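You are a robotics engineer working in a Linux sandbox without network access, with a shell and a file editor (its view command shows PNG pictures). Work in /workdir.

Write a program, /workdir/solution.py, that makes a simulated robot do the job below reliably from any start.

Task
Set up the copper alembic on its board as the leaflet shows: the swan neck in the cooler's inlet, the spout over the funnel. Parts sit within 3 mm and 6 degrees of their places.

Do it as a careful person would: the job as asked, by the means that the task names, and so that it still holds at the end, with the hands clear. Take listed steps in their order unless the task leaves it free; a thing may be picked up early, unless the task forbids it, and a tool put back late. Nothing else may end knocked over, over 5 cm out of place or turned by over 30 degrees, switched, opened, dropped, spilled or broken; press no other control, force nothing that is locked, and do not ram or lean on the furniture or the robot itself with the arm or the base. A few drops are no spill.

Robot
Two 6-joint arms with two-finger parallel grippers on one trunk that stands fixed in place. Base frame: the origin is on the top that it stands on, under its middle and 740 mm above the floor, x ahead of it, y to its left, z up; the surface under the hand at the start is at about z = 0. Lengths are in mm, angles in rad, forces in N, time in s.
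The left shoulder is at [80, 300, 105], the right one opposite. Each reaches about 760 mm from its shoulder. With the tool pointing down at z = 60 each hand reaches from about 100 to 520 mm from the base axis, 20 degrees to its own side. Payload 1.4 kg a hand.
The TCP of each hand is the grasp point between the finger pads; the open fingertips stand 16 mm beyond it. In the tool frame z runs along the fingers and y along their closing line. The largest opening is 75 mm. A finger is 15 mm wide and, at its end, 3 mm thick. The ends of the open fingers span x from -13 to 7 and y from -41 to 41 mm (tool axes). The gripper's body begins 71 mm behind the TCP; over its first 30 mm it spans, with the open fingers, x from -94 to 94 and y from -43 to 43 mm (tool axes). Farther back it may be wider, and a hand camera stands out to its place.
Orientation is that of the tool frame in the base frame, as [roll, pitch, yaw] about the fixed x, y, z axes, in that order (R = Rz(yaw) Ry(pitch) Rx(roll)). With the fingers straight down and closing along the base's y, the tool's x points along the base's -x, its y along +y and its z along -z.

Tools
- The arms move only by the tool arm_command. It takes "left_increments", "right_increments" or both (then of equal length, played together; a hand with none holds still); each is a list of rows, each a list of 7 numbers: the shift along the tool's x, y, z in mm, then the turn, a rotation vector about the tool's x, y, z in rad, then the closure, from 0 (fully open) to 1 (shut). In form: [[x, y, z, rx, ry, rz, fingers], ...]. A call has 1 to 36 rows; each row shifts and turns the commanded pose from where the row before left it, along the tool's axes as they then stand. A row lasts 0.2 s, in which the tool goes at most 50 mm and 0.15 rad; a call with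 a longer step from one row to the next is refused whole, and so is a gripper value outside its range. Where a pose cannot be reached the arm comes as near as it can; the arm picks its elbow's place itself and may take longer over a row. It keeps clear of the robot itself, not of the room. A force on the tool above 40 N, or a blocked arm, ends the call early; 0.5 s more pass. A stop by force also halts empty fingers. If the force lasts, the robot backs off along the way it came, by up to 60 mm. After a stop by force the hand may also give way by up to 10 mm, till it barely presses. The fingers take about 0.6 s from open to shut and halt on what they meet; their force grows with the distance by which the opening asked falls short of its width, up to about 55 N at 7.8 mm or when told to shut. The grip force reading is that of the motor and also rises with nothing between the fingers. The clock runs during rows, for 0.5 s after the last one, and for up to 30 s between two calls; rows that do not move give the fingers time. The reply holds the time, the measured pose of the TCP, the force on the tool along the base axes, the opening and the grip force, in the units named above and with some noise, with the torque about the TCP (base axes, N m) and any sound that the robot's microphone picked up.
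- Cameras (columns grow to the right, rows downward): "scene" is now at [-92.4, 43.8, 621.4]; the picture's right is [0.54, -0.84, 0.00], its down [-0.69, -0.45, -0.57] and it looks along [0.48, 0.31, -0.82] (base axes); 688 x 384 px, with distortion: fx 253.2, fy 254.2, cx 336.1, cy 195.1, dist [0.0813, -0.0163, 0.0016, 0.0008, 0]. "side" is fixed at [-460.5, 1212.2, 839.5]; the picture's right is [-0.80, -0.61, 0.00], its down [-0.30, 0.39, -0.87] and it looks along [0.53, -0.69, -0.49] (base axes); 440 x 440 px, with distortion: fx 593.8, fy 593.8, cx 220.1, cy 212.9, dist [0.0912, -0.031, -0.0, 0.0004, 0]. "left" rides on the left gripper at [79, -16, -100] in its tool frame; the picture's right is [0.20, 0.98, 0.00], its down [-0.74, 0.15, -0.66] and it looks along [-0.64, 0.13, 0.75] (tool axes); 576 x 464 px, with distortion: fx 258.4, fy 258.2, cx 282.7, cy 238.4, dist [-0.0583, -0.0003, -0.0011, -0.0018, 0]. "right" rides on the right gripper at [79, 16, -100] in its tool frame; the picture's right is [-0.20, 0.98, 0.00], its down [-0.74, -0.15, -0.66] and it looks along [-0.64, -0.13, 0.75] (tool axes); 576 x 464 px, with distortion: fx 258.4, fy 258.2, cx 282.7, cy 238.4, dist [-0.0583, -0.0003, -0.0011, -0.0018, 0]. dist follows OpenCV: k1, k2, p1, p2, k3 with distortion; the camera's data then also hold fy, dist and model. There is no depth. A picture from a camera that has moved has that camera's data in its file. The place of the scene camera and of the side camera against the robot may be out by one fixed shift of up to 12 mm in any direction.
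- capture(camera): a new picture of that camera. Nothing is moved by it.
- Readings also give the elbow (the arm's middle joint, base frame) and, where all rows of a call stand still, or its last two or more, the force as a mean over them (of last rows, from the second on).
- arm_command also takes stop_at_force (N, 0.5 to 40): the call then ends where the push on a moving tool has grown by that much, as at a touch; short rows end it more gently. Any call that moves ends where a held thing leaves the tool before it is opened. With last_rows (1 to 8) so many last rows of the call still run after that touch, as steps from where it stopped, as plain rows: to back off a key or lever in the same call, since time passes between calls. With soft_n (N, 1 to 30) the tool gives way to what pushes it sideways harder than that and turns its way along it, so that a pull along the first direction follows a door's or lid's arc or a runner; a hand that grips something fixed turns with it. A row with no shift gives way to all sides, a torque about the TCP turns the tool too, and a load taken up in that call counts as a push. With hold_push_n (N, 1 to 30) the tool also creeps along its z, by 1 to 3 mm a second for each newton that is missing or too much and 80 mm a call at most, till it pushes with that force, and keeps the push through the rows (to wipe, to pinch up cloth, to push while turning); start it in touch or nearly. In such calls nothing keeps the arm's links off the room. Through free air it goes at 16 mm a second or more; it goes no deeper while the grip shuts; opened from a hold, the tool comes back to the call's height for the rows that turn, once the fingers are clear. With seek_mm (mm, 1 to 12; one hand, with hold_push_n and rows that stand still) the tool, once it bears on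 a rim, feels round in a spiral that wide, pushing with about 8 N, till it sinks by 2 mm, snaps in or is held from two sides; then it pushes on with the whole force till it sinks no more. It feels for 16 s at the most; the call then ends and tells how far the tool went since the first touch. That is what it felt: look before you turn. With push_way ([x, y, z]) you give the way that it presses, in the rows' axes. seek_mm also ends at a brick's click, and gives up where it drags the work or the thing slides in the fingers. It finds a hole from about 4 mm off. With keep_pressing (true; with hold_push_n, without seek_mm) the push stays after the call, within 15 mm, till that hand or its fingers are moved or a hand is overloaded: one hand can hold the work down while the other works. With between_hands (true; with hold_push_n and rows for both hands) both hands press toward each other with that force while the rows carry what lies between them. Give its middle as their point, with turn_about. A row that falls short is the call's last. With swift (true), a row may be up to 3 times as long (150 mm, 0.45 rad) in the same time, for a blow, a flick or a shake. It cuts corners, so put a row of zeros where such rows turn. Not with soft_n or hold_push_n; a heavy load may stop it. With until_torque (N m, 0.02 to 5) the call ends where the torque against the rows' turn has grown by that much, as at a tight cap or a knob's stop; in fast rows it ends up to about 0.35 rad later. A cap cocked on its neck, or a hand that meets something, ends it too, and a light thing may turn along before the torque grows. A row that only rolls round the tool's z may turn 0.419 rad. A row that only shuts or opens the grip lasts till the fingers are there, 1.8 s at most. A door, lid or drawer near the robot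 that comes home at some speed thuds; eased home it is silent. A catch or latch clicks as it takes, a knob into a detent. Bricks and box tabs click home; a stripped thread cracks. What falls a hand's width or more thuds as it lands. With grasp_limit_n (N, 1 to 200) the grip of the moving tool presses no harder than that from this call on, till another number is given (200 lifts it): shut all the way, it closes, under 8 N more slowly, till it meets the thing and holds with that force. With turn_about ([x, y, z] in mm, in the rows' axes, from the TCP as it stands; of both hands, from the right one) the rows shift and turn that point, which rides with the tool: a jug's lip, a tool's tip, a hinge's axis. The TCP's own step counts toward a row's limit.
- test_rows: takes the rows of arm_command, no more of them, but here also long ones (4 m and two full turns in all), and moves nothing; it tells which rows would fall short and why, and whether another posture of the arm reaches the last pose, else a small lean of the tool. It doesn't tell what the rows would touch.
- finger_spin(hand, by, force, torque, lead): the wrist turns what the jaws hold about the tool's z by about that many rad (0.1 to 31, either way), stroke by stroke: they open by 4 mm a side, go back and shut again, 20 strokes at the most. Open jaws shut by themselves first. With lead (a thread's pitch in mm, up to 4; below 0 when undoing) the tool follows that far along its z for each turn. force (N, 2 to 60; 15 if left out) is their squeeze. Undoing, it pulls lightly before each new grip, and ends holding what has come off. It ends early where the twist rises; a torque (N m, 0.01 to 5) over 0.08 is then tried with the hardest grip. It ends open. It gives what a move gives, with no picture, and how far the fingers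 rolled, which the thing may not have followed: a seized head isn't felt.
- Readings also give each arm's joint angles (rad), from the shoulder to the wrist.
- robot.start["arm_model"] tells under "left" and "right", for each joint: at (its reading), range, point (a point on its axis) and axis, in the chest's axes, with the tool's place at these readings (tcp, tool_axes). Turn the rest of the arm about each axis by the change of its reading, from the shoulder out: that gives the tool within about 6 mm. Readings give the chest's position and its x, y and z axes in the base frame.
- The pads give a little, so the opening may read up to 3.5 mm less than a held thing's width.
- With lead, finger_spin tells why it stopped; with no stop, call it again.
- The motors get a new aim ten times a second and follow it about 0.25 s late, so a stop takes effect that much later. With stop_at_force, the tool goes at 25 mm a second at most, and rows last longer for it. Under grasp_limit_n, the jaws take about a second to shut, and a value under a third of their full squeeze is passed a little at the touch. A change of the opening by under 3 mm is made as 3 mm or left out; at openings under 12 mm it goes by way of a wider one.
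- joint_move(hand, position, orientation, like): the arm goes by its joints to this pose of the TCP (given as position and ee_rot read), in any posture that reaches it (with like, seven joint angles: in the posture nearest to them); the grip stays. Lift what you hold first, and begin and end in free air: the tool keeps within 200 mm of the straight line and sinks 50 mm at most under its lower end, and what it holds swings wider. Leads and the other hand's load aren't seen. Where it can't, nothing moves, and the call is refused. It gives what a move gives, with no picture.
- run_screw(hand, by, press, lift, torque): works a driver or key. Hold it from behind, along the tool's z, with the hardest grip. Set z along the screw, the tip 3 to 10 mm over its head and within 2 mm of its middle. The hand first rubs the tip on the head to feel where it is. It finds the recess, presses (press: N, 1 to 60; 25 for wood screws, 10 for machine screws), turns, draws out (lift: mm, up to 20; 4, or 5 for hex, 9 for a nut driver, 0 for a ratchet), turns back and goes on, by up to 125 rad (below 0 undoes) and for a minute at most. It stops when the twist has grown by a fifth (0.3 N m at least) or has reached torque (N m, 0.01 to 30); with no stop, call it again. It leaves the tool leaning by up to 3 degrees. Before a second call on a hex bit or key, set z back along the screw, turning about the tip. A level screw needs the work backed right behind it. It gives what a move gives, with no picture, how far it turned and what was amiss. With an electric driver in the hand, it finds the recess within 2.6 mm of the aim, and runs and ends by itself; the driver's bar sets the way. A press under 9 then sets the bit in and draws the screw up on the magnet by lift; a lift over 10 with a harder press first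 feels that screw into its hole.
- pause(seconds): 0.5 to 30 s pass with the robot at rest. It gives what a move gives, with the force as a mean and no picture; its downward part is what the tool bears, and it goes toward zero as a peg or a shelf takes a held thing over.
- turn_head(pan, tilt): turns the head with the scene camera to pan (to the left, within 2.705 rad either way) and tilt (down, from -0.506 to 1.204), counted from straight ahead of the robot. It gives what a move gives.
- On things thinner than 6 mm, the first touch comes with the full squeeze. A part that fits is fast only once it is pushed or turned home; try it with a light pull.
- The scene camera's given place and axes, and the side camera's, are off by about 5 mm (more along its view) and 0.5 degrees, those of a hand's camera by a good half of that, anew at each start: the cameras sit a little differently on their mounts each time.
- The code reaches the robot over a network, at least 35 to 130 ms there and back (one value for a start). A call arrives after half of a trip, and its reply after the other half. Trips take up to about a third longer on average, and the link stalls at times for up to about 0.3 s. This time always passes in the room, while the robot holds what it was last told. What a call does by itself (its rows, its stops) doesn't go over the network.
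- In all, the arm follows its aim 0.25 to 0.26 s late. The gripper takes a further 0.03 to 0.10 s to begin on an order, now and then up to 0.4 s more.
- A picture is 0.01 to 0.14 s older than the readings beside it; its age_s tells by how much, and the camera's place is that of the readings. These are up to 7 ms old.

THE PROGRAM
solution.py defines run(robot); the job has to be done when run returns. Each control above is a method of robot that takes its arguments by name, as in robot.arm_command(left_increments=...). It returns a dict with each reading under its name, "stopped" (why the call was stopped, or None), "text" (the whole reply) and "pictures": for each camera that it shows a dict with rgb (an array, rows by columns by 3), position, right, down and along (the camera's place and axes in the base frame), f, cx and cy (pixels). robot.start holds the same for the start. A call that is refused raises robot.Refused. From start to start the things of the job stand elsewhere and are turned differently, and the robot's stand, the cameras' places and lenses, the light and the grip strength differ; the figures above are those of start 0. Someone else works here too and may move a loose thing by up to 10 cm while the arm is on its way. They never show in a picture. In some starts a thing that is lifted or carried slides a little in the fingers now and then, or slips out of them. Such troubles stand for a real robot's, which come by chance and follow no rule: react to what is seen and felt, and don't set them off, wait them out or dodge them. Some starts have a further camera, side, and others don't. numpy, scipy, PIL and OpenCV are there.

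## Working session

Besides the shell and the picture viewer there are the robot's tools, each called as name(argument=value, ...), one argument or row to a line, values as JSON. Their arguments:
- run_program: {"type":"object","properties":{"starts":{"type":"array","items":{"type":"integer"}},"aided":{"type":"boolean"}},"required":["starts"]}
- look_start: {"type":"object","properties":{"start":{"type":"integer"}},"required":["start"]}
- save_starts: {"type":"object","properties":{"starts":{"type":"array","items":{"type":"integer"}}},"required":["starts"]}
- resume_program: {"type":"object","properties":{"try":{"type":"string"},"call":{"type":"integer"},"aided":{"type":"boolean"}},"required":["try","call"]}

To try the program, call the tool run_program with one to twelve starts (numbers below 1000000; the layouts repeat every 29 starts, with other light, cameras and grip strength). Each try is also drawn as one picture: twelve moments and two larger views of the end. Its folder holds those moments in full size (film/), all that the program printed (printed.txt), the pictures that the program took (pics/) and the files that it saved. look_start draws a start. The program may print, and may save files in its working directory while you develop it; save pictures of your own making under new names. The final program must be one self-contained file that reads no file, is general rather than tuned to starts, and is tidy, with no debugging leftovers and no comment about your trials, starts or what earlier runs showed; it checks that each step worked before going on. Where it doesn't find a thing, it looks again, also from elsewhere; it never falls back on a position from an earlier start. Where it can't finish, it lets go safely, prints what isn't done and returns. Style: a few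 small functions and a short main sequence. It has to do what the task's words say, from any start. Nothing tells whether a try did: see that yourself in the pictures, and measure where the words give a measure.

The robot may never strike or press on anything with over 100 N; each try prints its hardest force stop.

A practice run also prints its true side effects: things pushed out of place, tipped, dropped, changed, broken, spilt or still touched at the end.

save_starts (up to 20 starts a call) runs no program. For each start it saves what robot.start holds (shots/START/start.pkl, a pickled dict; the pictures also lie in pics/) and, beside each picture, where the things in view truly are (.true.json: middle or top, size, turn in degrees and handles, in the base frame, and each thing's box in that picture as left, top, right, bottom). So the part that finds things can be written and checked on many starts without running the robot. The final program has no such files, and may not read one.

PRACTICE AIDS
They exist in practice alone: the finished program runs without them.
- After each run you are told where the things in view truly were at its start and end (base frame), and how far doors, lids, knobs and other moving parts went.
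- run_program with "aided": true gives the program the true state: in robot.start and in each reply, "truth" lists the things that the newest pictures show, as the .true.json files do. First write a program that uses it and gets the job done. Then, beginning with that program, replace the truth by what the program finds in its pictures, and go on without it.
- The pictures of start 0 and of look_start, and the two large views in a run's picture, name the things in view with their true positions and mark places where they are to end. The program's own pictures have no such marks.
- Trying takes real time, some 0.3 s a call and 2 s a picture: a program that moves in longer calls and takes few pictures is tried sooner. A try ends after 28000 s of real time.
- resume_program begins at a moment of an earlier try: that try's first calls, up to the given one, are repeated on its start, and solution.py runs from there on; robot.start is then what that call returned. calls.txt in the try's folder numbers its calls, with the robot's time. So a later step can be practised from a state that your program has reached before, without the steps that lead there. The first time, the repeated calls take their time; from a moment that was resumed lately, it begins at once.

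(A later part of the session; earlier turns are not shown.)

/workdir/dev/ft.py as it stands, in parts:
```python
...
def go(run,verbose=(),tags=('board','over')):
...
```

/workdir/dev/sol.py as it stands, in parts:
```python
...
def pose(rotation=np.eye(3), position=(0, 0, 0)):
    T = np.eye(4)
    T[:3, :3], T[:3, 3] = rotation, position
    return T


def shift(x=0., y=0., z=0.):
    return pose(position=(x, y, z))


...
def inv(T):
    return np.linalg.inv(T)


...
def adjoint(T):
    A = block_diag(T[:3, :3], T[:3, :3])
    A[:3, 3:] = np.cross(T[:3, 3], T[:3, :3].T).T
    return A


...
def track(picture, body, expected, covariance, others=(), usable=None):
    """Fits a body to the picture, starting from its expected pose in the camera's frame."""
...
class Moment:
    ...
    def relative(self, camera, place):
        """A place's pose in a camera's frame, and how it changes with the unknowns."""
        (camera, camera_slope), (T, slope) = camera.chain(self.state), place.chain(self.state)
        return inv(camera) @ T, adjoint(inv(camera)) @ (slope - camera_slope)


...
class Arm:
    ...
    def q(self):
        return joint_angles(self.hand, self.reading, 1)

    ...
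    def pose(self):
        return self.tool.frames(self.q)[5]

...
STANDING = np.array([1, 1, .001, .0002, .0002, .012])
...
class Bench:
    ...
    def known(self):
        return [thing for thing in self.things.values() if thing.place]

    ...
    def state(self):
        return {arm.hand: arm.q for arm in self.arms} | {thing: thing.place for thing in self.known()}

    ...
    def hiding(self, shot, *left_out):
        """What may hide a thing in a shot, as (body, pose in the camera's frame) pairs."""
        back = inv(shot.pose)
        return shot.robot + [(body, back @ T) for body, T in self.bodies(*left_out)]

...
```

```bash
cd /workdir && cat src/11_handle.py src/12_task.py dev/aid.py dev/asm.py dev/surv.py dev/ft.py dev/build.py dev/plantest.py
```

```text
# ---------------------------------------------------------------- taking a part and setting it down

def approach(bench, thing, plan):
    """Brings the open fingers round a part, looking at it on the way."""
    arm, planned = plan.arm, bench.pose(thing)

    def tool(back):
        return bench.pose(thing) @ plan.grasp @ shift(z=-back)

    def check():
        bench.look([arm], [thing])
        if norm(apply(bench.pose(thing), thing.body.middle) - apply(planned, thing.body.middle)) > 8:
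            raise Trouble(f'the {thing.name} needs another grasp')

    arm.set_fingers(plan.grip.opening)
    arm.travel(arm.tool.readings(tool(STANDOFF)))
    for back in (20, 0):
        check()
        arm.glide(tool(back), 7)
        arm.settle(tool(back), .8, [PAD])


def take(bench, thing, plan):
    arm, pad = plan.arm, shift(*PAD)
    approach(bench, thing, plan)
    offset = to_twist(inv(arm.pose @ pad) @ bench.pose(thing) @ plan.grasp @ pad) * (1, 0, 1, 0, 1, 1)
    arm.set_fingers(0, grasp_limit_n=thing.kind.squeeze)
    if abs(arm.width + 1 - plan.grip.width) > 4.5:
        raise Trouble(f'the fingers missed the {thing.name}')
    thing.put(bench.estimate, arm.tool, pad @ to_pose(offset) @ inv(plan.grasp @ pad), HELD, SLIDING, plan.grasp @ pad)
    arm.load = thing
    arm.glide(shift(z=thing.kind.depth + 14) @ arm.pose, 5)
    bench.look([arm], [thing])


class Landing:
    """A held part on its way down to its seat, or to a spot on the table."""

    def __init__(self, bench, plan):
        self.bench, self.plan, self.arm, self.thing = bench, plan, plan.arm, plan.arm.load
        self.support = bench.things[self.thing.kind.support] if plan.spot is None else None
        self.depth, self.watchers = self.thing.kind.depth if self.support else 0., [self.arm]

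    def goal(self):
        return (seat_of(self.bench, self.thing) if self.support else self.plan.spot) @ spin('z', self.plan.turn)

    def tool(self, height):
        return shift(z=height) @ self.goal() @ inv(self.thing.place.local())

    def feet(self):
        return apply(self.thing.place.local(), self.thing.kind.feet)

    def offset(self):
        """How far the part's feet are to the side of their places, and how high above them."""
        error = apply(self.arm.pose, self.feet()) - apply(self.tool(0), self.feet())
        return norm(error[:, :2]).max(), error[:, 2].mean()

    def look(self):
        below = [self.bench.things['board'], self.support] if self.support else []
        self.bench.look(self.watchers, dict.fromkeys(below + [self.thing]))

    def call_watcher(self):
        """Has the other hand's camera look on from the side, if it can get there."""
        watcher, body = self.bench.other(self.arm), self.thing.body
        foot = body.skin[body.skin[:, 2] < self.depth + 12]
        points = apply(shift(z=self.depth) @ self.goal(), foot[::1 + len(foot) // 30])
        own_way = unit(self.arm.camera.chain(self.bench.state())[0][:3, 3] - points.mean(0))
        stops = self.arm.tool.readings(np.array([self.tool(0), self.tool(0) @ shift(z=-RETREAT)]))
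        with suppress(NoWay):
            self.bench.view(watcher, points, 130 + np.ptp(points, axis=0).max() / 2, [own_way], [self.thing, self.support],
                            [part for q in stops for part in self.arm.bodies(q)])
            self.watchers.append(watcher)

    def lower(self, target):
        """Goes down to this height in short steps; False if the part bears on something before."""
        height, lag = self.offset()[1], 0.
        while height > target + .4 and lag < 3.5:
            step = min(height - target, 2.5 if height > self.depth - 3 else 5)
            self.arm.glide(shift(z=-step) @ between(self.arm.pose, self.tool(height), 2)[0], 2)
            lag, height = max(0, .9 * lag + step - height + self.offset()[1]), self.offset()[1]
        if lag >= 3.5:
            self.arm.glide(shift(z=lag - 1) @ self.arm.pose)
        return lag < 3.5

    def steer(self):
        """Lines the part up over its place by sight and lowers it in."""
        for attempt in range(12):
            self.look()
            side, height = self.offset()
            print('      side %.2f height %.2f' % (side, height), len(self.watchers))
            if height > self.depth + 8 or (height > self.depth - 2 and height > 2 and side > .7 + attempt / 10):
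                self.arm.settle(self.tool(self.depth + 3), .4, self.feet())
            elif height > 2.5:
                self.lower(1.5)
            else:
                self.arm.settle(self.tool(min(height, 1.)), .4, self.feet(), 3)
                self.lower(-.2)
                return
        raise Trouble(f'the {self.thing.name} does not go in')


def set_down(bench, plan):
    landing = Landing(bench, plan)
    plan.arm.travel(plan.arm.over(landing.tool(landing.depth + 7)))
    if landing.support:
        landing.call_watcher()
    landing.steer()
    print('      before release', landing.offset())
    let_go(bench, plan.arm, landing.support)
    landing.look()


def let_go(bench, arm, support):
    thing = arm.load
    local = inv(bench.pose(support)) @ bench.pose(thing) if support else bench.pose(thing)
    arm.set_fingers(min(OPENING, arm.width + 16))
    thing.put(bench.estimate, support, local, 2 * SEATED, SEATED)
    arm.load = None
    arm.glide(arm.pose @ shift(z=-RETREAT), 6)
# ---------------------------------------------------------------- the job

SEARCH_ORDER = ('board', 'leaflet', 'other kit', 'pot', 'helmet rest', 'glass rest', 'tripod', 'pillar', 'helmet', 'cooler',
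                'column', 'sieve', 'bottle', 'funnel', 'thermometer', 'burner')


def park(bench):
    """Raises both hands out of the way."""
    for arm in sorted(bench.arms, key=lambda arm: arm.load is not None) * 2:
        if norm(arm.q - PARKED) > .15:
            with suppress(NoWay):
                arm.travel(PARKED)


def head_shots(bench, pans):
    shots = []
    for pan in pans:
        bench.order('turn_head', pan=pan, tilt=.9)
        shots.append(bench.shoot())
    return shots


def hand_shot(bench, arm, spot, reach, unlike):
    """A picture of the table round a spot; the board calibrates the arm if it is in view."""
    board = bench.things['board']
    unlike.append(bench.view(arm, spokes(90, 40) * 90 + (*spot[:2], 30), reach, unlike, bench.known()))
    shot = bench.shoot(arm)
    if arm.width > OPENING - 1:
        bench.learn_mount(arm, shot)
    if board.place:
        bench.sight(shot, board)
    return shot


def hand_shots(bench, spots, reach):
    """Pictures of these spots, each by the nearer free hand that can take it."""
    shots, ways = [], {}
    for spot in spots:
        for arm in sorted(bench.arms, key=lambda arm: -SIDE[arm.hand] * spot[1]):
            with suppress(NoWay):
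                if not arm.load:
                    shots.append(hand_shot(bench, arm, spot, reach, ways.setdefault(tuple(spot), [])))
                    break
    park(bench)
    return shots
# dev-only helpers
import pickle,time
np.set_printoptions(suppress=True,linewidth=200,precision=2)
TRUE={'still board':'board','spirit burner':'burner','burner tripod':'tripod','copper pot':'pot','herb sieve':'sieve','herb column':'column','cooler pillar':'pillar','receiver bottle':'bottle','small funnel':'funnel','coil cooler':'cooler','swan neck helmet':'helmet','still thermometer':'thermometer','leaflet':'leaflet','helmet rest':'helmet rest','glass rest':'glass rest'}
MIDDLE={'cooler':(0,-15.8,50),'helmet':(60,0,26.5)}
def true_poses(truth):
    out={}
    for t in truth or ():
        n=TRUE.get(t['name'])
        if t['name']=='stepped side' and t['tilt']==0: out['other kit']=shift(430,t['centre'][1])
        if n is None or n in out: continue
        if n=='leaflet' and t['centre'][1]>560: continue
        m=MIDDLE.get(n,(0,0,t['size'][2]/2))
        T=shift(*t['centre'])@spin('z',np.radians(t['yaw']))@spin('y',-np.radians(t['tilt'])*(n=='helmet'))@shift(*-np.array(m,float))
        if t['tilt']==0: T[2,3]=t['foot_top_z'][0]+13*(n=='helmet')
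        out[n]=T
    return out
class Spy:
    """wraps the robot; logs pictures and keeps the newest truth"""
    def __init__(s,robot): s.r=robot; s.start=robot.start; s.Refused=robot.Refused; s.log=[]; s.last=dict(robot.start); s.truth=true_poses(robot.start.get('truth')); s.tag=''; s.calls=0
    def __getattr__(s,name):
        def call(**k):
            r=getattr(s.r,name)(**k); s.calls+=1
            if r.get('truth'): s.truth.update(true_poses(r['truth']))
            if name=='capture': s.log.append((s.tag,k['camera'],{a:b for a,b in {**s.last,**r}.items() if a not in('text','arm_model')}))
            else:
                s.last=r;odd=[l for l in r['text'].split('\n') if not l.startswith(('clock','left_','right_','chest','head','truth','left joints','right joints'))]
                if odd and any(odd): print('   [%d %s]'%(s.calls,s.tag),' | '.join(odd)[:260])
            return r
        return call
    def save(s): pickle.dump((s.start,s.log),open('log.pkl','wb'))
def seed(b,spy,names=None):
    for n,T in spy.truth.items():
        if names is None or n in names:
            loose=n in('pillar','funnel','thermometer','helmet') or lean(T)>.2
            b.things[n].put(b.estimate,None,T,STANDING if not loose else np.array((1,1,.7,.02,.02,.012)),STANDING if not loose else SEATED)
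def park(b):
    for a in b.arms[::-1]:
        if norm(a.q-PARKED)>.15: a.travel(PARKED)
def start_aided(spy,views=(260,220,190)):
    b=Bench(spy);seed(b,spy);park(b)
    for pan in (-.5,.5,0): b.order('turn_head',pan=pan,tilt=.9); spy.tag='survey'; spy.capture(camera='scene')
    seed(b,spy);B=b.things['board']
    for a in b.arms:
        seen=[]
        for d in views:
            try: seen.append(b.view(a,apply(b.pose(B),B.body.skin[::40]),d,seen,[B]))
            except NoWay as e: print(e); continue
            spy.tag='board';old=spy.truth['board'];shot=b.shoot(a)
            if norm(to_twist(inv(old)@spy.truth['board']))>1: seed(b,spy,['board']);shot.moment.state[B]=B.place;print('board moved')
            b.learn_mount(a,shot)
            if not b.sight(shot,B): print('board not seen')
        a.travel(PARKED)
    return b
def show(T): return to_twist(T)*(1,1,1,57.3,57.3,57.3)
def run(robot):
    spy=Spy(robot)
    try:
        b=start_aided(spy);B=b.things['board']
        for n in ORDER:
            t=b.things[n];t0=time.time();plan=None
            for attempt in range(5):
                try:
                    if not any(a.load for a in b.arms):
                        plan=plan_carry(b,t);spy.tag='take '+n;take(b,t,plan)
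                    plan=plan_carry(b,t,plan);spy.tag='put '+n;set_down(b,plan)
                    if plan.spot is None:
                        print(n,plan.arm.hand,'merit %.2f'%plan.merit,'est',show(inv(seat_of(b,t))@b.pose(t)),'true in board',(inv(spy.truth['board'])@spy.truth[n])[:3,3],'calls',spy.calls,'%.0fs'%(time.time()-t0))
                    else: print(n,'spot')
                    for a in (b.other(plan.arm),plan.arm): a.travel(PARKED)
                    if plan.spot is None: break
                except Trouble as e:
                    m=e.args[0];print('TROUBLE',n,type(e).__name__,getattr(m,'name',m))
                    if 'left the tool' in str(e): return
                    park(b);spy.tag='again';spy.capture(camera='scene')
                    if isinstance(e,Missing) and not any(a.load is m for a in b.arms): seed(b,spy,[m.name])
            else: return
        spy.tag='end';spy.capture(camera='scene')
        print([(t['name'][-6:],t['foot_top_z'],t['tilt']) for t in spy.log[-1][2]['truth']])
    finally: spy.save()
def run(robot):
    spy=Spy(robot)
    try:
        b=Bench(spy);t0=time.time()
        for a in b.arms: a.travel(np.r_[a.q[0],PARKED[1:]])
        park(b);spy.tag='survey'
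        shots=head_shots(b,(-.5,.5,0));B=b.things['board']
        for n in ('board','leaflet'): print(n,find(b,b.things[n],shots),end=' ')
        b.floor=160 if b.things['leaflet'].place else 270
        spy.tag='board'
        for a in b.arms:
            seen=[]
            for reach in (330,270):
                try: shots.append(hand_shot(b,a,b.pose(B)[:3,3],reach,seen))
                except NoWay as e: print(e)
            park(b)
        spy.tag='over';y=b.pose(B)[1,3]
        shots+=hand_shots(b,[(x,y+dy) for dy in (330,-330) for x in (170,420)],300)
        print(len(shots),spy.calls,'%.0fs'%(time.time()-t0))
    finally: spy.save()
"""offline test of the finder on logged surveys"""
import sys; sys.path.insert(0,'/workdir/dev')
from rep import *
import sol
TR=pickle.load(open('/workdir/truth.pkl','rb'))
def err(kind,A,B):
    m=kind.body.middle*(kind.symmetry==1 and kind.twins==1);d=apply(A,m)-apply(B,m)
    return norm(d),(np.degrees(wrap(heading(A)-heading(B),2*np.pi/kind.symmetry)) if kind.symmetry else 0)
def go(run,verbose=(),tags=('board','over')):
    st,log=pickle.load(open(f'/workdir/runs/{run}/log.pkl','rb'));f=Fake(st);b=Bench(f);shots=[];truth=true_poses(st['truth']);arms={a.hand:a for a in b.arms};out=[];t00=time.time()
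    def one(n):
        t=b.things[n];G=[];w=Search.weigh
        def spy(s,g): r=w(s,g);G.append(r);return r
        Search.weigh=spy;S=Search(b,t,shots);g=S.best();ok=g.evidence>10;ok and S.accept(g);Search.weigh=w
        if n not in ('board','leaflet') and 'W' not in truth:
            W=b.pose(b.things['board'])@inv(truth['board']);truth.update({k:W@v for k,v in truth.items()});truth['W']=W
        if n not in truth: out.append(f'{n}:?{max([g.evidence for g in G],default=0):.0f}');return
        e=err(t.kind,b.pose(t),truth[n]) if ok else (999,0);good=[g.evidence for g in G if err(t.kind,g.T,truth[n])[0]<15 and (abs(err(t.kind,g.T,truth[n])[1])<12 or t.kind.twins>1)];bad=[g.evidence for g in G if err(t.kind,g.T,truth[n])[0]>40]
        flag='!!' if e[0]>(9 if 'W' in truth else 25) or abs(e[1])>8 else ''
        out.append(f"{flag}{n[:6]}:{e[0]:.0f}{'/%.0f'%e[1] if t.kind.symmetry else ''}({max(good,default=0):.0f},{max(bad,default=0):.0f})")
        if n in verbose: print(n,[(*map(round,err(t.kind,g.T,truth[n])),round(g.evidence)) for g in G])
    for tag,cam,r in log: 
        if tag in ('survey',)+tags: truth.update(true_poses(r.get('truth')))
    for i,(tag,cam,r) in enumerate(log):
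        if i>2 and tag not in tags: break
        b.readings=f.now=r;b.moment=None;shots.append(b.shoot(arms.get(cam)))
        if i==2: one('board');one('leaflet')
        if cam in arms:
            b.learn_mount(arms[cam],shots[-1]);s=b.sight(shots[-1],b.things['board']);out.append({True:'+',False:'-',None:'0'}[s])
    for n in SEARCH_ORDER:
        if not b.things[n].place: one(n)
    print(run,*out,'%.0fs'%(time.time()-t00));return b,shots,truth
if __name__=='__main__':
    for run in sys.argv[1:]:
        if run[0].isdigit(): go(run,[a.replace('_',' ') for a in sys.argv[1:]])
"""python dev/build.py [extra.py]: joins src/*.py into dev/sol.py; solution.py = that (+ extra dev file)."""
import sys,glob
text='\n\n'.join(open(f).read().rstrip('\n')+'\n' for f in sorted(glob.glob('/workdir/src/[0-9]*.py')))
open('/workdir/dev/sol.py','w').write(text)
if len(sys.argv)>1 and sys.argv[1]!='-':
    open('/workdir/solution.py','w').write(text+''.join('\n\n'+open(f).read() for f in sys.argv[1:] if f!='final'))
import sys; sys.path.insert(0,'/workdir/dev')
from rep import *
tr=pickle.load(open('truth.pkl','rb'))

for s in map(int,sys.argv[1:]) if sys.argv[1:] else range(29):
    st=pickle.load(open(f'shots/{s}/start.pkl','rb'));b=Bench(Fake(st));t0=time.time()
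    for a in b.arms:
        T=links(a.hand,PARKED)[5];b.readings[a.hand+'_position']=T[:3,3];b.readings[a.hand+'_ee_rot']=Rotation.from_matrix(T[:3,:3]).as_euler('xyz')
    P=true_poses([d[s] for d in tr.values() if s in d]);y=P['board'][1,3]
    P.setdefault('leaflet',shift(590,y+20)@spin('z',-np.pi/2));P.setdefault('other kit',shift(430,round((y+500)/50)*50+15))
    d=P['thermometer'][:3,3]-P['funnel'][:3,3];P.setdefault('glass rest',shift(*(P['funnel'][:2,3]+d[:2]/2))@spin('z',np.arctan2(d[1],d[0])))
    P.setdefault('helmet rest',shift(*P['pillar'][:2,3])@spin('z',heading(P['pillar']))@shift(-55))
    for n,T in P.items(): b.things[n].put(b.estimate,None,T,STANDING,STANDING)
    out=[]
    for n in ORDER:
        t=b.things[n];p=plan_carry(b,t);out.append(f"{p.arm.hand[0]}{np.degrees(lean(p.grasp@spin('y',np.pi))):2.0f}:{p.merit:.2f}{chr(32 if p.spot is None else 42)}" if p.merit else '   ---   ')
        t.put(b.estimate,None,seat_of(b,t),STANDING,STANDING)
    print('%2d'%s,*out,'%.0fs'%(time.time()-t0))
```

```bash
cd /workdir && cat dev/rep.py | head -30 && cat > dev/rv.py <<'EOF'
import sys; sys.path.insert(0,'/workdir/dev')
from ft import *
for run in sys.argv[1:]:
    b,shots,truth=go(run);out=[]
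    for n,t in b.things.items():
        if not t.place: continue
        s=f'{n[:6]}:'
        for shot in shots[2:3]:
            shot.moment.state.update({k:k.place for k in b.known()})
            E,sl=shot.moment.relative(shot.camera,t);C=sl@b.estimate.covariance@sl.T;sw=adjoint(E)*STANDING
            m=track(shot.picture,t.body,E,2*C+sw@sw.T,b.hiding(shot,t));s+='%d/%.2f'%(m.count,m.quality);q=[]
            for a in range(6):
                E2=inv(shot.pose)@shift(70*np.cos(a),70*np.sin(a))@shot.pose@E;sw=adjoint(E2)*STANDING
                q.append(track(shot.picture,t.body,E2,2*C+sw@sw.T,b.hiding(shot,t)).quality)
            s+='(%.2f,%.2f)'%(np.median(q),max(q))
        out.append(s)
    print('   ',*out)
EOF
python dev/build.py; export OMP_NUM_THREADS=1 OPENBLAS_NUM_THREADS=1; (python dev/rv.py 017_start37 017_start52 017_start43 017_start31 > /tmp/o1 2>&1 &  python dev/rv.py 017_start40 017_start44 017_start54 017_start57 > /tmp/o2 2>&1; wait); cat /tmp/o1 /tmp/o2
```

```text
import sys,pickle,os; sys.path.insert(0,'/workdir/dev')
from sol import *; from sheet import *
exec(open('/workdir/dev/aid.py').read())
class Fake:
    def __init__(s,st): s.start=st
    def capture(s,camera): return s.now
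def draw(im,pic,body,T,k,col=(0,255,255),others=(),off=(0,0),sp=2.):
    e=outline(pic,body,T,others,sp)
    for u in pic.project(apply(T,e[:,POINT])): cv2.circle(im,tuple(((u-off+.5)*k-.5).round().astype(int)),0,col,-1)
def crop(pic,body,T,size=400,others=(),tag='',over=True,pad=1.15,gamma=1):
    u=pic.project(apply(T,body.skin));lo,hi=u.min(0),u.max(0);c=(lo+hi)/2;r=(hi-lo).max()/2*pad+4;k=size/(2*r);off=c-r
    im=cv2.warpAffine(pic.rgb,np.array([[k,0,(.5-off[0])*k-.5],[0,k,(.5-off[1])*k-.5]]),(size,size),flags=cv2.INTER_CUBIC)
    if gamma!=1: im=(255*(im/255)**gamma).astype('u1')
    if over: draw(im,pic,body,T,k,others=others,off=off,sp=max(.8,4/k))
    return lab(im[::-1,::-1],tag)
SEATZ=dict(burner=15,tripod=11,pot=83,sieve=159,column=166,pillar=9,bottle=15,funnel=55,cooler=113,helmet=214,thermometer=248)
def replay(path):
    """calibrates on the board and the seated parts; returns the views with their poses"""
    st,log=pickle.load(open(path,'rb'));f=Fake(st);b=Bench(f);arms={a.hand:a for a in b.arms};truth=true_poses(st['truth']);views=[];seated=[];B=b.things['board']
    for i,(tag,cam,r) in enumerate(log):
        truth.update(true_poses(r.get('truth')))
        if cam not in arms: continue
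        if not B.place: B.put(b.estimate,None,truth['board'],STANDING,STANDING*.01)
        n=tag.split()[-1];a=arms[cam];b.readings=f.now=r;b.moment=None
        now=[m for m in ORDER[:ORDER.index(n)]] if n in ORDER else []
        if n in ORDER and tag.startswith('put') and r['left_grip_force']<3 and r['right_grip_force']<3 and abs(truth[n][2,3]-SEATZ[n])<1: now.append(n)
        for m in now:
            if m not in seated:
                seated.append(m);L=inv(truth['board'])@truth[m];L[2,3]=SEATZ[m];b.things[m].put(b.estimate,B,L,np.array([1,1,.01,1e-4,1e-4,.02]),STANDING*.01)
        if not tag.startswith(('put','board')): continue
017_start37 board:7/0(150,-14) leafle:8/0(121,0) + + + 0 0 0 other :5/-1(199,-6) pot:2(170,11) helmet:2/-0(64,12) glass :4/-1(46,-14) !!tripod:0/-11(310,-1) pillar:4(97,52) helmet:3/-0(96,16) cooler:4/1(170,-38) column:1(213,-61) sieve:2(92,-38) bottle:2(77,7) funnel:3(37,-57) thermo:4(48,-8) burner:1(59,-6) 51s
    board:130/0.71(0.21,0.33) leafle:128/0.53(0.35,0.41) other :269/0.48(0.27,0.31) helmet:31/0.80(0.15,0.31) glass :30/0.68(0.16,0.20) burner:52/0.54(0.16,0.25) tripod:114/0.77(0.24,0.28) pot:109/0.65(0.19,0.22) sieve:54/0.68(0.21,0.24) column:89/0.66(0.19,0.26) pillar:46/0.73(0.23,0.41) bottle:45/0.71(0.19,0.24) funnel:42/0.62(0.21,0.36) cooler:75/0.58(0.16,0.22) helmet:49/0.71(0.25,0.34) thermo:30/0.74(0.22,0.34)
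017_start52 board:4/-1(190,1) leafle:3/-1(166,59) + + + + 0 0 0 0 other :4/0(89,-153) pot:6(105,25) helmet:1/0(99,3) glass :2/1(59,-29) tripod:2/1(264,-43) pillar:2(111,31) helmet:2/0(135,28) cooler:2/2(124,-12) column:3(126,-71) sieve:4(82,-59) bottle:1(97,-20) funnel:2(90,-45) thermo:2(50,14) burner:1(69,-1) 60s
    board:161/0.68(0.14,0.24) leafle:157/0.61(0.21,0.27) other :174/0.35(0.24,0.25) helmet:45/0.74(0.25,0.33) glass :39/0.67(0.15,0.23) burner:42/0.55(0.21,0.27) tripod:99/0.77(0.17,0.22) pot:64/0.64(0.15,0.39) sieve:51/0.67(0.10,0.17) column:56/0.53(0.19,0.37) pillar:56/0.70(0.20,0.35) bottle:50/0.68(0.09,0.18) funnel:56/0.57(0.12,0.34) cooler:101/0.51(0.14,0.19) helmet:64/0.64(0.10,0.27) thermo:34/0.68(0.12,0.34)
017_start43 board:5/-0(214,40) leafle:7/-1(165,96) + + + + 0 0 0 0 other :3/-0(54,-37) pot:3(172,58) helmet:2/0(118,-54) glass :2/1(71,6) tripod:1/0(322,18) pillar:2(128,41) helmet:3/0(154,57) cooler:2/2(208,0) column:3(159,-43) sieve:2(97,12) bottle:3(86,14) funnel:3(108,-44) thermo:3(65,2) burner:2(33,0) 57s
    board:145/0.78(0.24,0.35) leafle:134/0.66(0.29,0.50) other :201/0.46(0.28,0.33) helmet:46/0.77(0.30,0.42) glass :42/0.66(0.20,0.24) burner:52/0.60(0.16,0.18) tripod:108/0.87(0.24,0.28) pot:83/0.70(0.24,0.31) sieve:50/0.74(0.21,0.32) column:93/0.65(0.22,0.28) pillar:51/0.75(0.25,0.40) bottle:42/0.68(0.15,0.33) funnel:55/0.69(0.19,0.32) cooler:95/0.62(0.21,0.29) helmet:61/0.74(0.21,0.35) thermo:34/0.75(0.24,0.46)
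017_start31 board:9/0(206,6) leafle:10/0(167,0) + + + 0 0 0 + other :3/0(61,-155) !!pot:15(0,29) helmet:8/1(96,12) glass :6/1(58,-19) !!tripod:16/1(146,-37) pillar:9(112,35) !!helmet:10/1(130,35) cooler:7/-0(111,-8) !!column:17(0,-42) !!sieve:15(77,12) !!bottle:12(109,4) !!funnel:10(75,-54) thermo:7(63,16) !!burner:16(0,-1) 52s
    board:168/0.73(0.15,0.26) leafle:152/0.67(0.30,0.42) other :170/0.43(0.29,0.32) helmet:42/0.76(0.25,0.33) glass :39/0.67(0.16,0.25) burner:46/0.61(0.16,0.48) tripod:104/0.82(0.20,0.30) pot:64/0.68(0.24,0.28) sieve:44/0.68(0.14,0.43) column:58/0.59(0.24,0.33) pillar:54/0.71(0.19,0.21) bottle:46/0.65(0.12,0.18) funnel:58/0.64(0.18,0.28) cooler:102/0.54(0.13,0.17) helmet:60/0.67(0.21,0.24) thermo:33/0.70(0.14,0.39)
017_start40 board:7/-0(212,21) leafle:9/-0(156,0) + + + + + - 0 0 other :1/-0(121,5) pot:2(193,5) helmet:1/1(127,21) glass :1/0(63,-8) tripod:1/1(344,-5) pillar:2(153,24) helmet:4/0(92,24) !!cooler:3/-32(126,3) column:0(147,9) sieve:2(98,-22) bottle:3(115,7) funnel:3(89,-26) thermo:3(52,-7) burner:2(32,-2) 55s
    board:168/0.74(0.15,0.27) leafle:131/0.63(0.27,0.31) other :275/0.45(0.24,0.31) helmet:44/0.76(0.24,0.37) glass :24/0.70(0.10,0.22) burner:53/0.52(0.15,0.22) tripod:112/0.82(0.14,0.24) pot:103/0.69(0.16,0.18) sieve:56/0.68(0.16,0.20) column:82/0.65(0.25,0.31) pillar:46/0.76(0.18,0.30) bottle:44/0.71(0.18,0.26) funnel:51/0.63(0.14,0.36) cooler:74/0.58(0.10,0.12) helmet:65/0.65(0.17,0.30) thermo:35/0.62(0.10,0.33)
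017_start44 board:3/-0(64,-27) leafle:2/0(164,60) + + + + + 0 + 0 other :2/-1(90,-35) pot:1(181,-6) helmet:3/0(79,-1) glass :2/1(82,-21) tripod:0/1(330,-11) pillar:3(135,12) helmet:6/1(147,37) cooler:4/4(108,-1) column:1(178,-52) sieve:1(89,-20) !!bottle:999(0,-9) funnel:2(117,-42) thermo:2(54,-20) burner:3(15,6) 67s
    board:172/0.68(0.16,0.27) leafle:134/0.64(0.22,0.28) other :281/0.41(0.20,0.27) helmet:51/0.72(0.14,0.30) glass :33/0.70(0.14,0.23) burner:53/0.31(0.06,0.26) tripod:129/0.77(0.13,0.24) pot:108/0.61(0.13,0.16) sieve:56/0.59(0.15,0.25) column:96/0.63(0.18,0.29) pillar:52/0.69(0.14,0.23) funnel:54/0.55(0.20,0.27) cooler:54/0.49(0.13,0.20) helmet:56/0.58(0.09,0.15) thermo:35/0.56(0.16,0.32)
017_start54 board:11/0(157,-2) leafle:13/1(123,69) + + + + 0 + + + other :6/-1(120,-47) pot:3(163,42) helmet:1/0(86,-0) glass :2/-0(70,-23) !!tripod:2/10(179,-15) pillar:3(107,40) helmet:2/-0(116,31) cooler:2/6(156,-22) column:1(247,-93) sieve:2(103,-42) bottle:1(83,-4) funnel:2(59,-50) thermo:2(58,-20) burner:1(69,6) 52s
    board:146/0.69(0.20,0.24) leafle:125/0.58(0.27,0.43) other :286/0.42(0.22,0.30) helmet:33/0.76(0.23,0.30) glass :27/0.64(0.19,0.23) burner:46/0.68(0.15,0.35) tripod:128/0.70(0.16,0.20) pot:106/0.65(0.18,0.23) sieve:56/0.63(0.15,0.19) column:90/0.60(0.16,0.23) pillar:47/0.70(0.13,0.30) bottle:48/0.75(0.12,0.19) funnel:43/0.51(0.24,0.33) cooler:35/0.56(0.17,0.33) helmet:56/0.68(0.21,0.35) thermo:29/0.60(0.21,0.33)
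017_start57 board:11/-0(234,-30) leafle:10/-0(171,97) + + + + + 0 0 other :7/1(73,-209) pot:4(130,47) helmet:2/1(91,-2) glass :3/1(40,-18) tripod:2/1(299,-7) pillar:5(100,32) helmet:2/1(137,52) cooler:2/0(161,-20) column:3(138,-53) sieve:3(74,-23) bottle:2(69,9) funnel:3(75,-44) thermo:5(45,11) burner:2(71,3) 52s
    board:184/0.69(0.17,0.27) leafle:148/0.68(0.24,0.39) other :189/0.40(0.24,0.28) helmet:49/0.75(0.22,0.35) glass :50/0.62(0.19,0.23) burner:55/0.65(0.20,0.23) tripod:120/0.85(0.20,0.25) pot:90/0.67(0.23,0.31) sieve:57/0.65(0.18,0.25) column:74/0.64(0.22,0.33) pillar:57/0.73(0.14,0.34) bottle:47/0.62(0.21,0.40) funnel:64/0.72(0.16,0.30) cooler:112/0.66(0.19,0.24) helmet:91/0.76(0.16,0.22) thermo:35/0.73(0.13,0.39)
```

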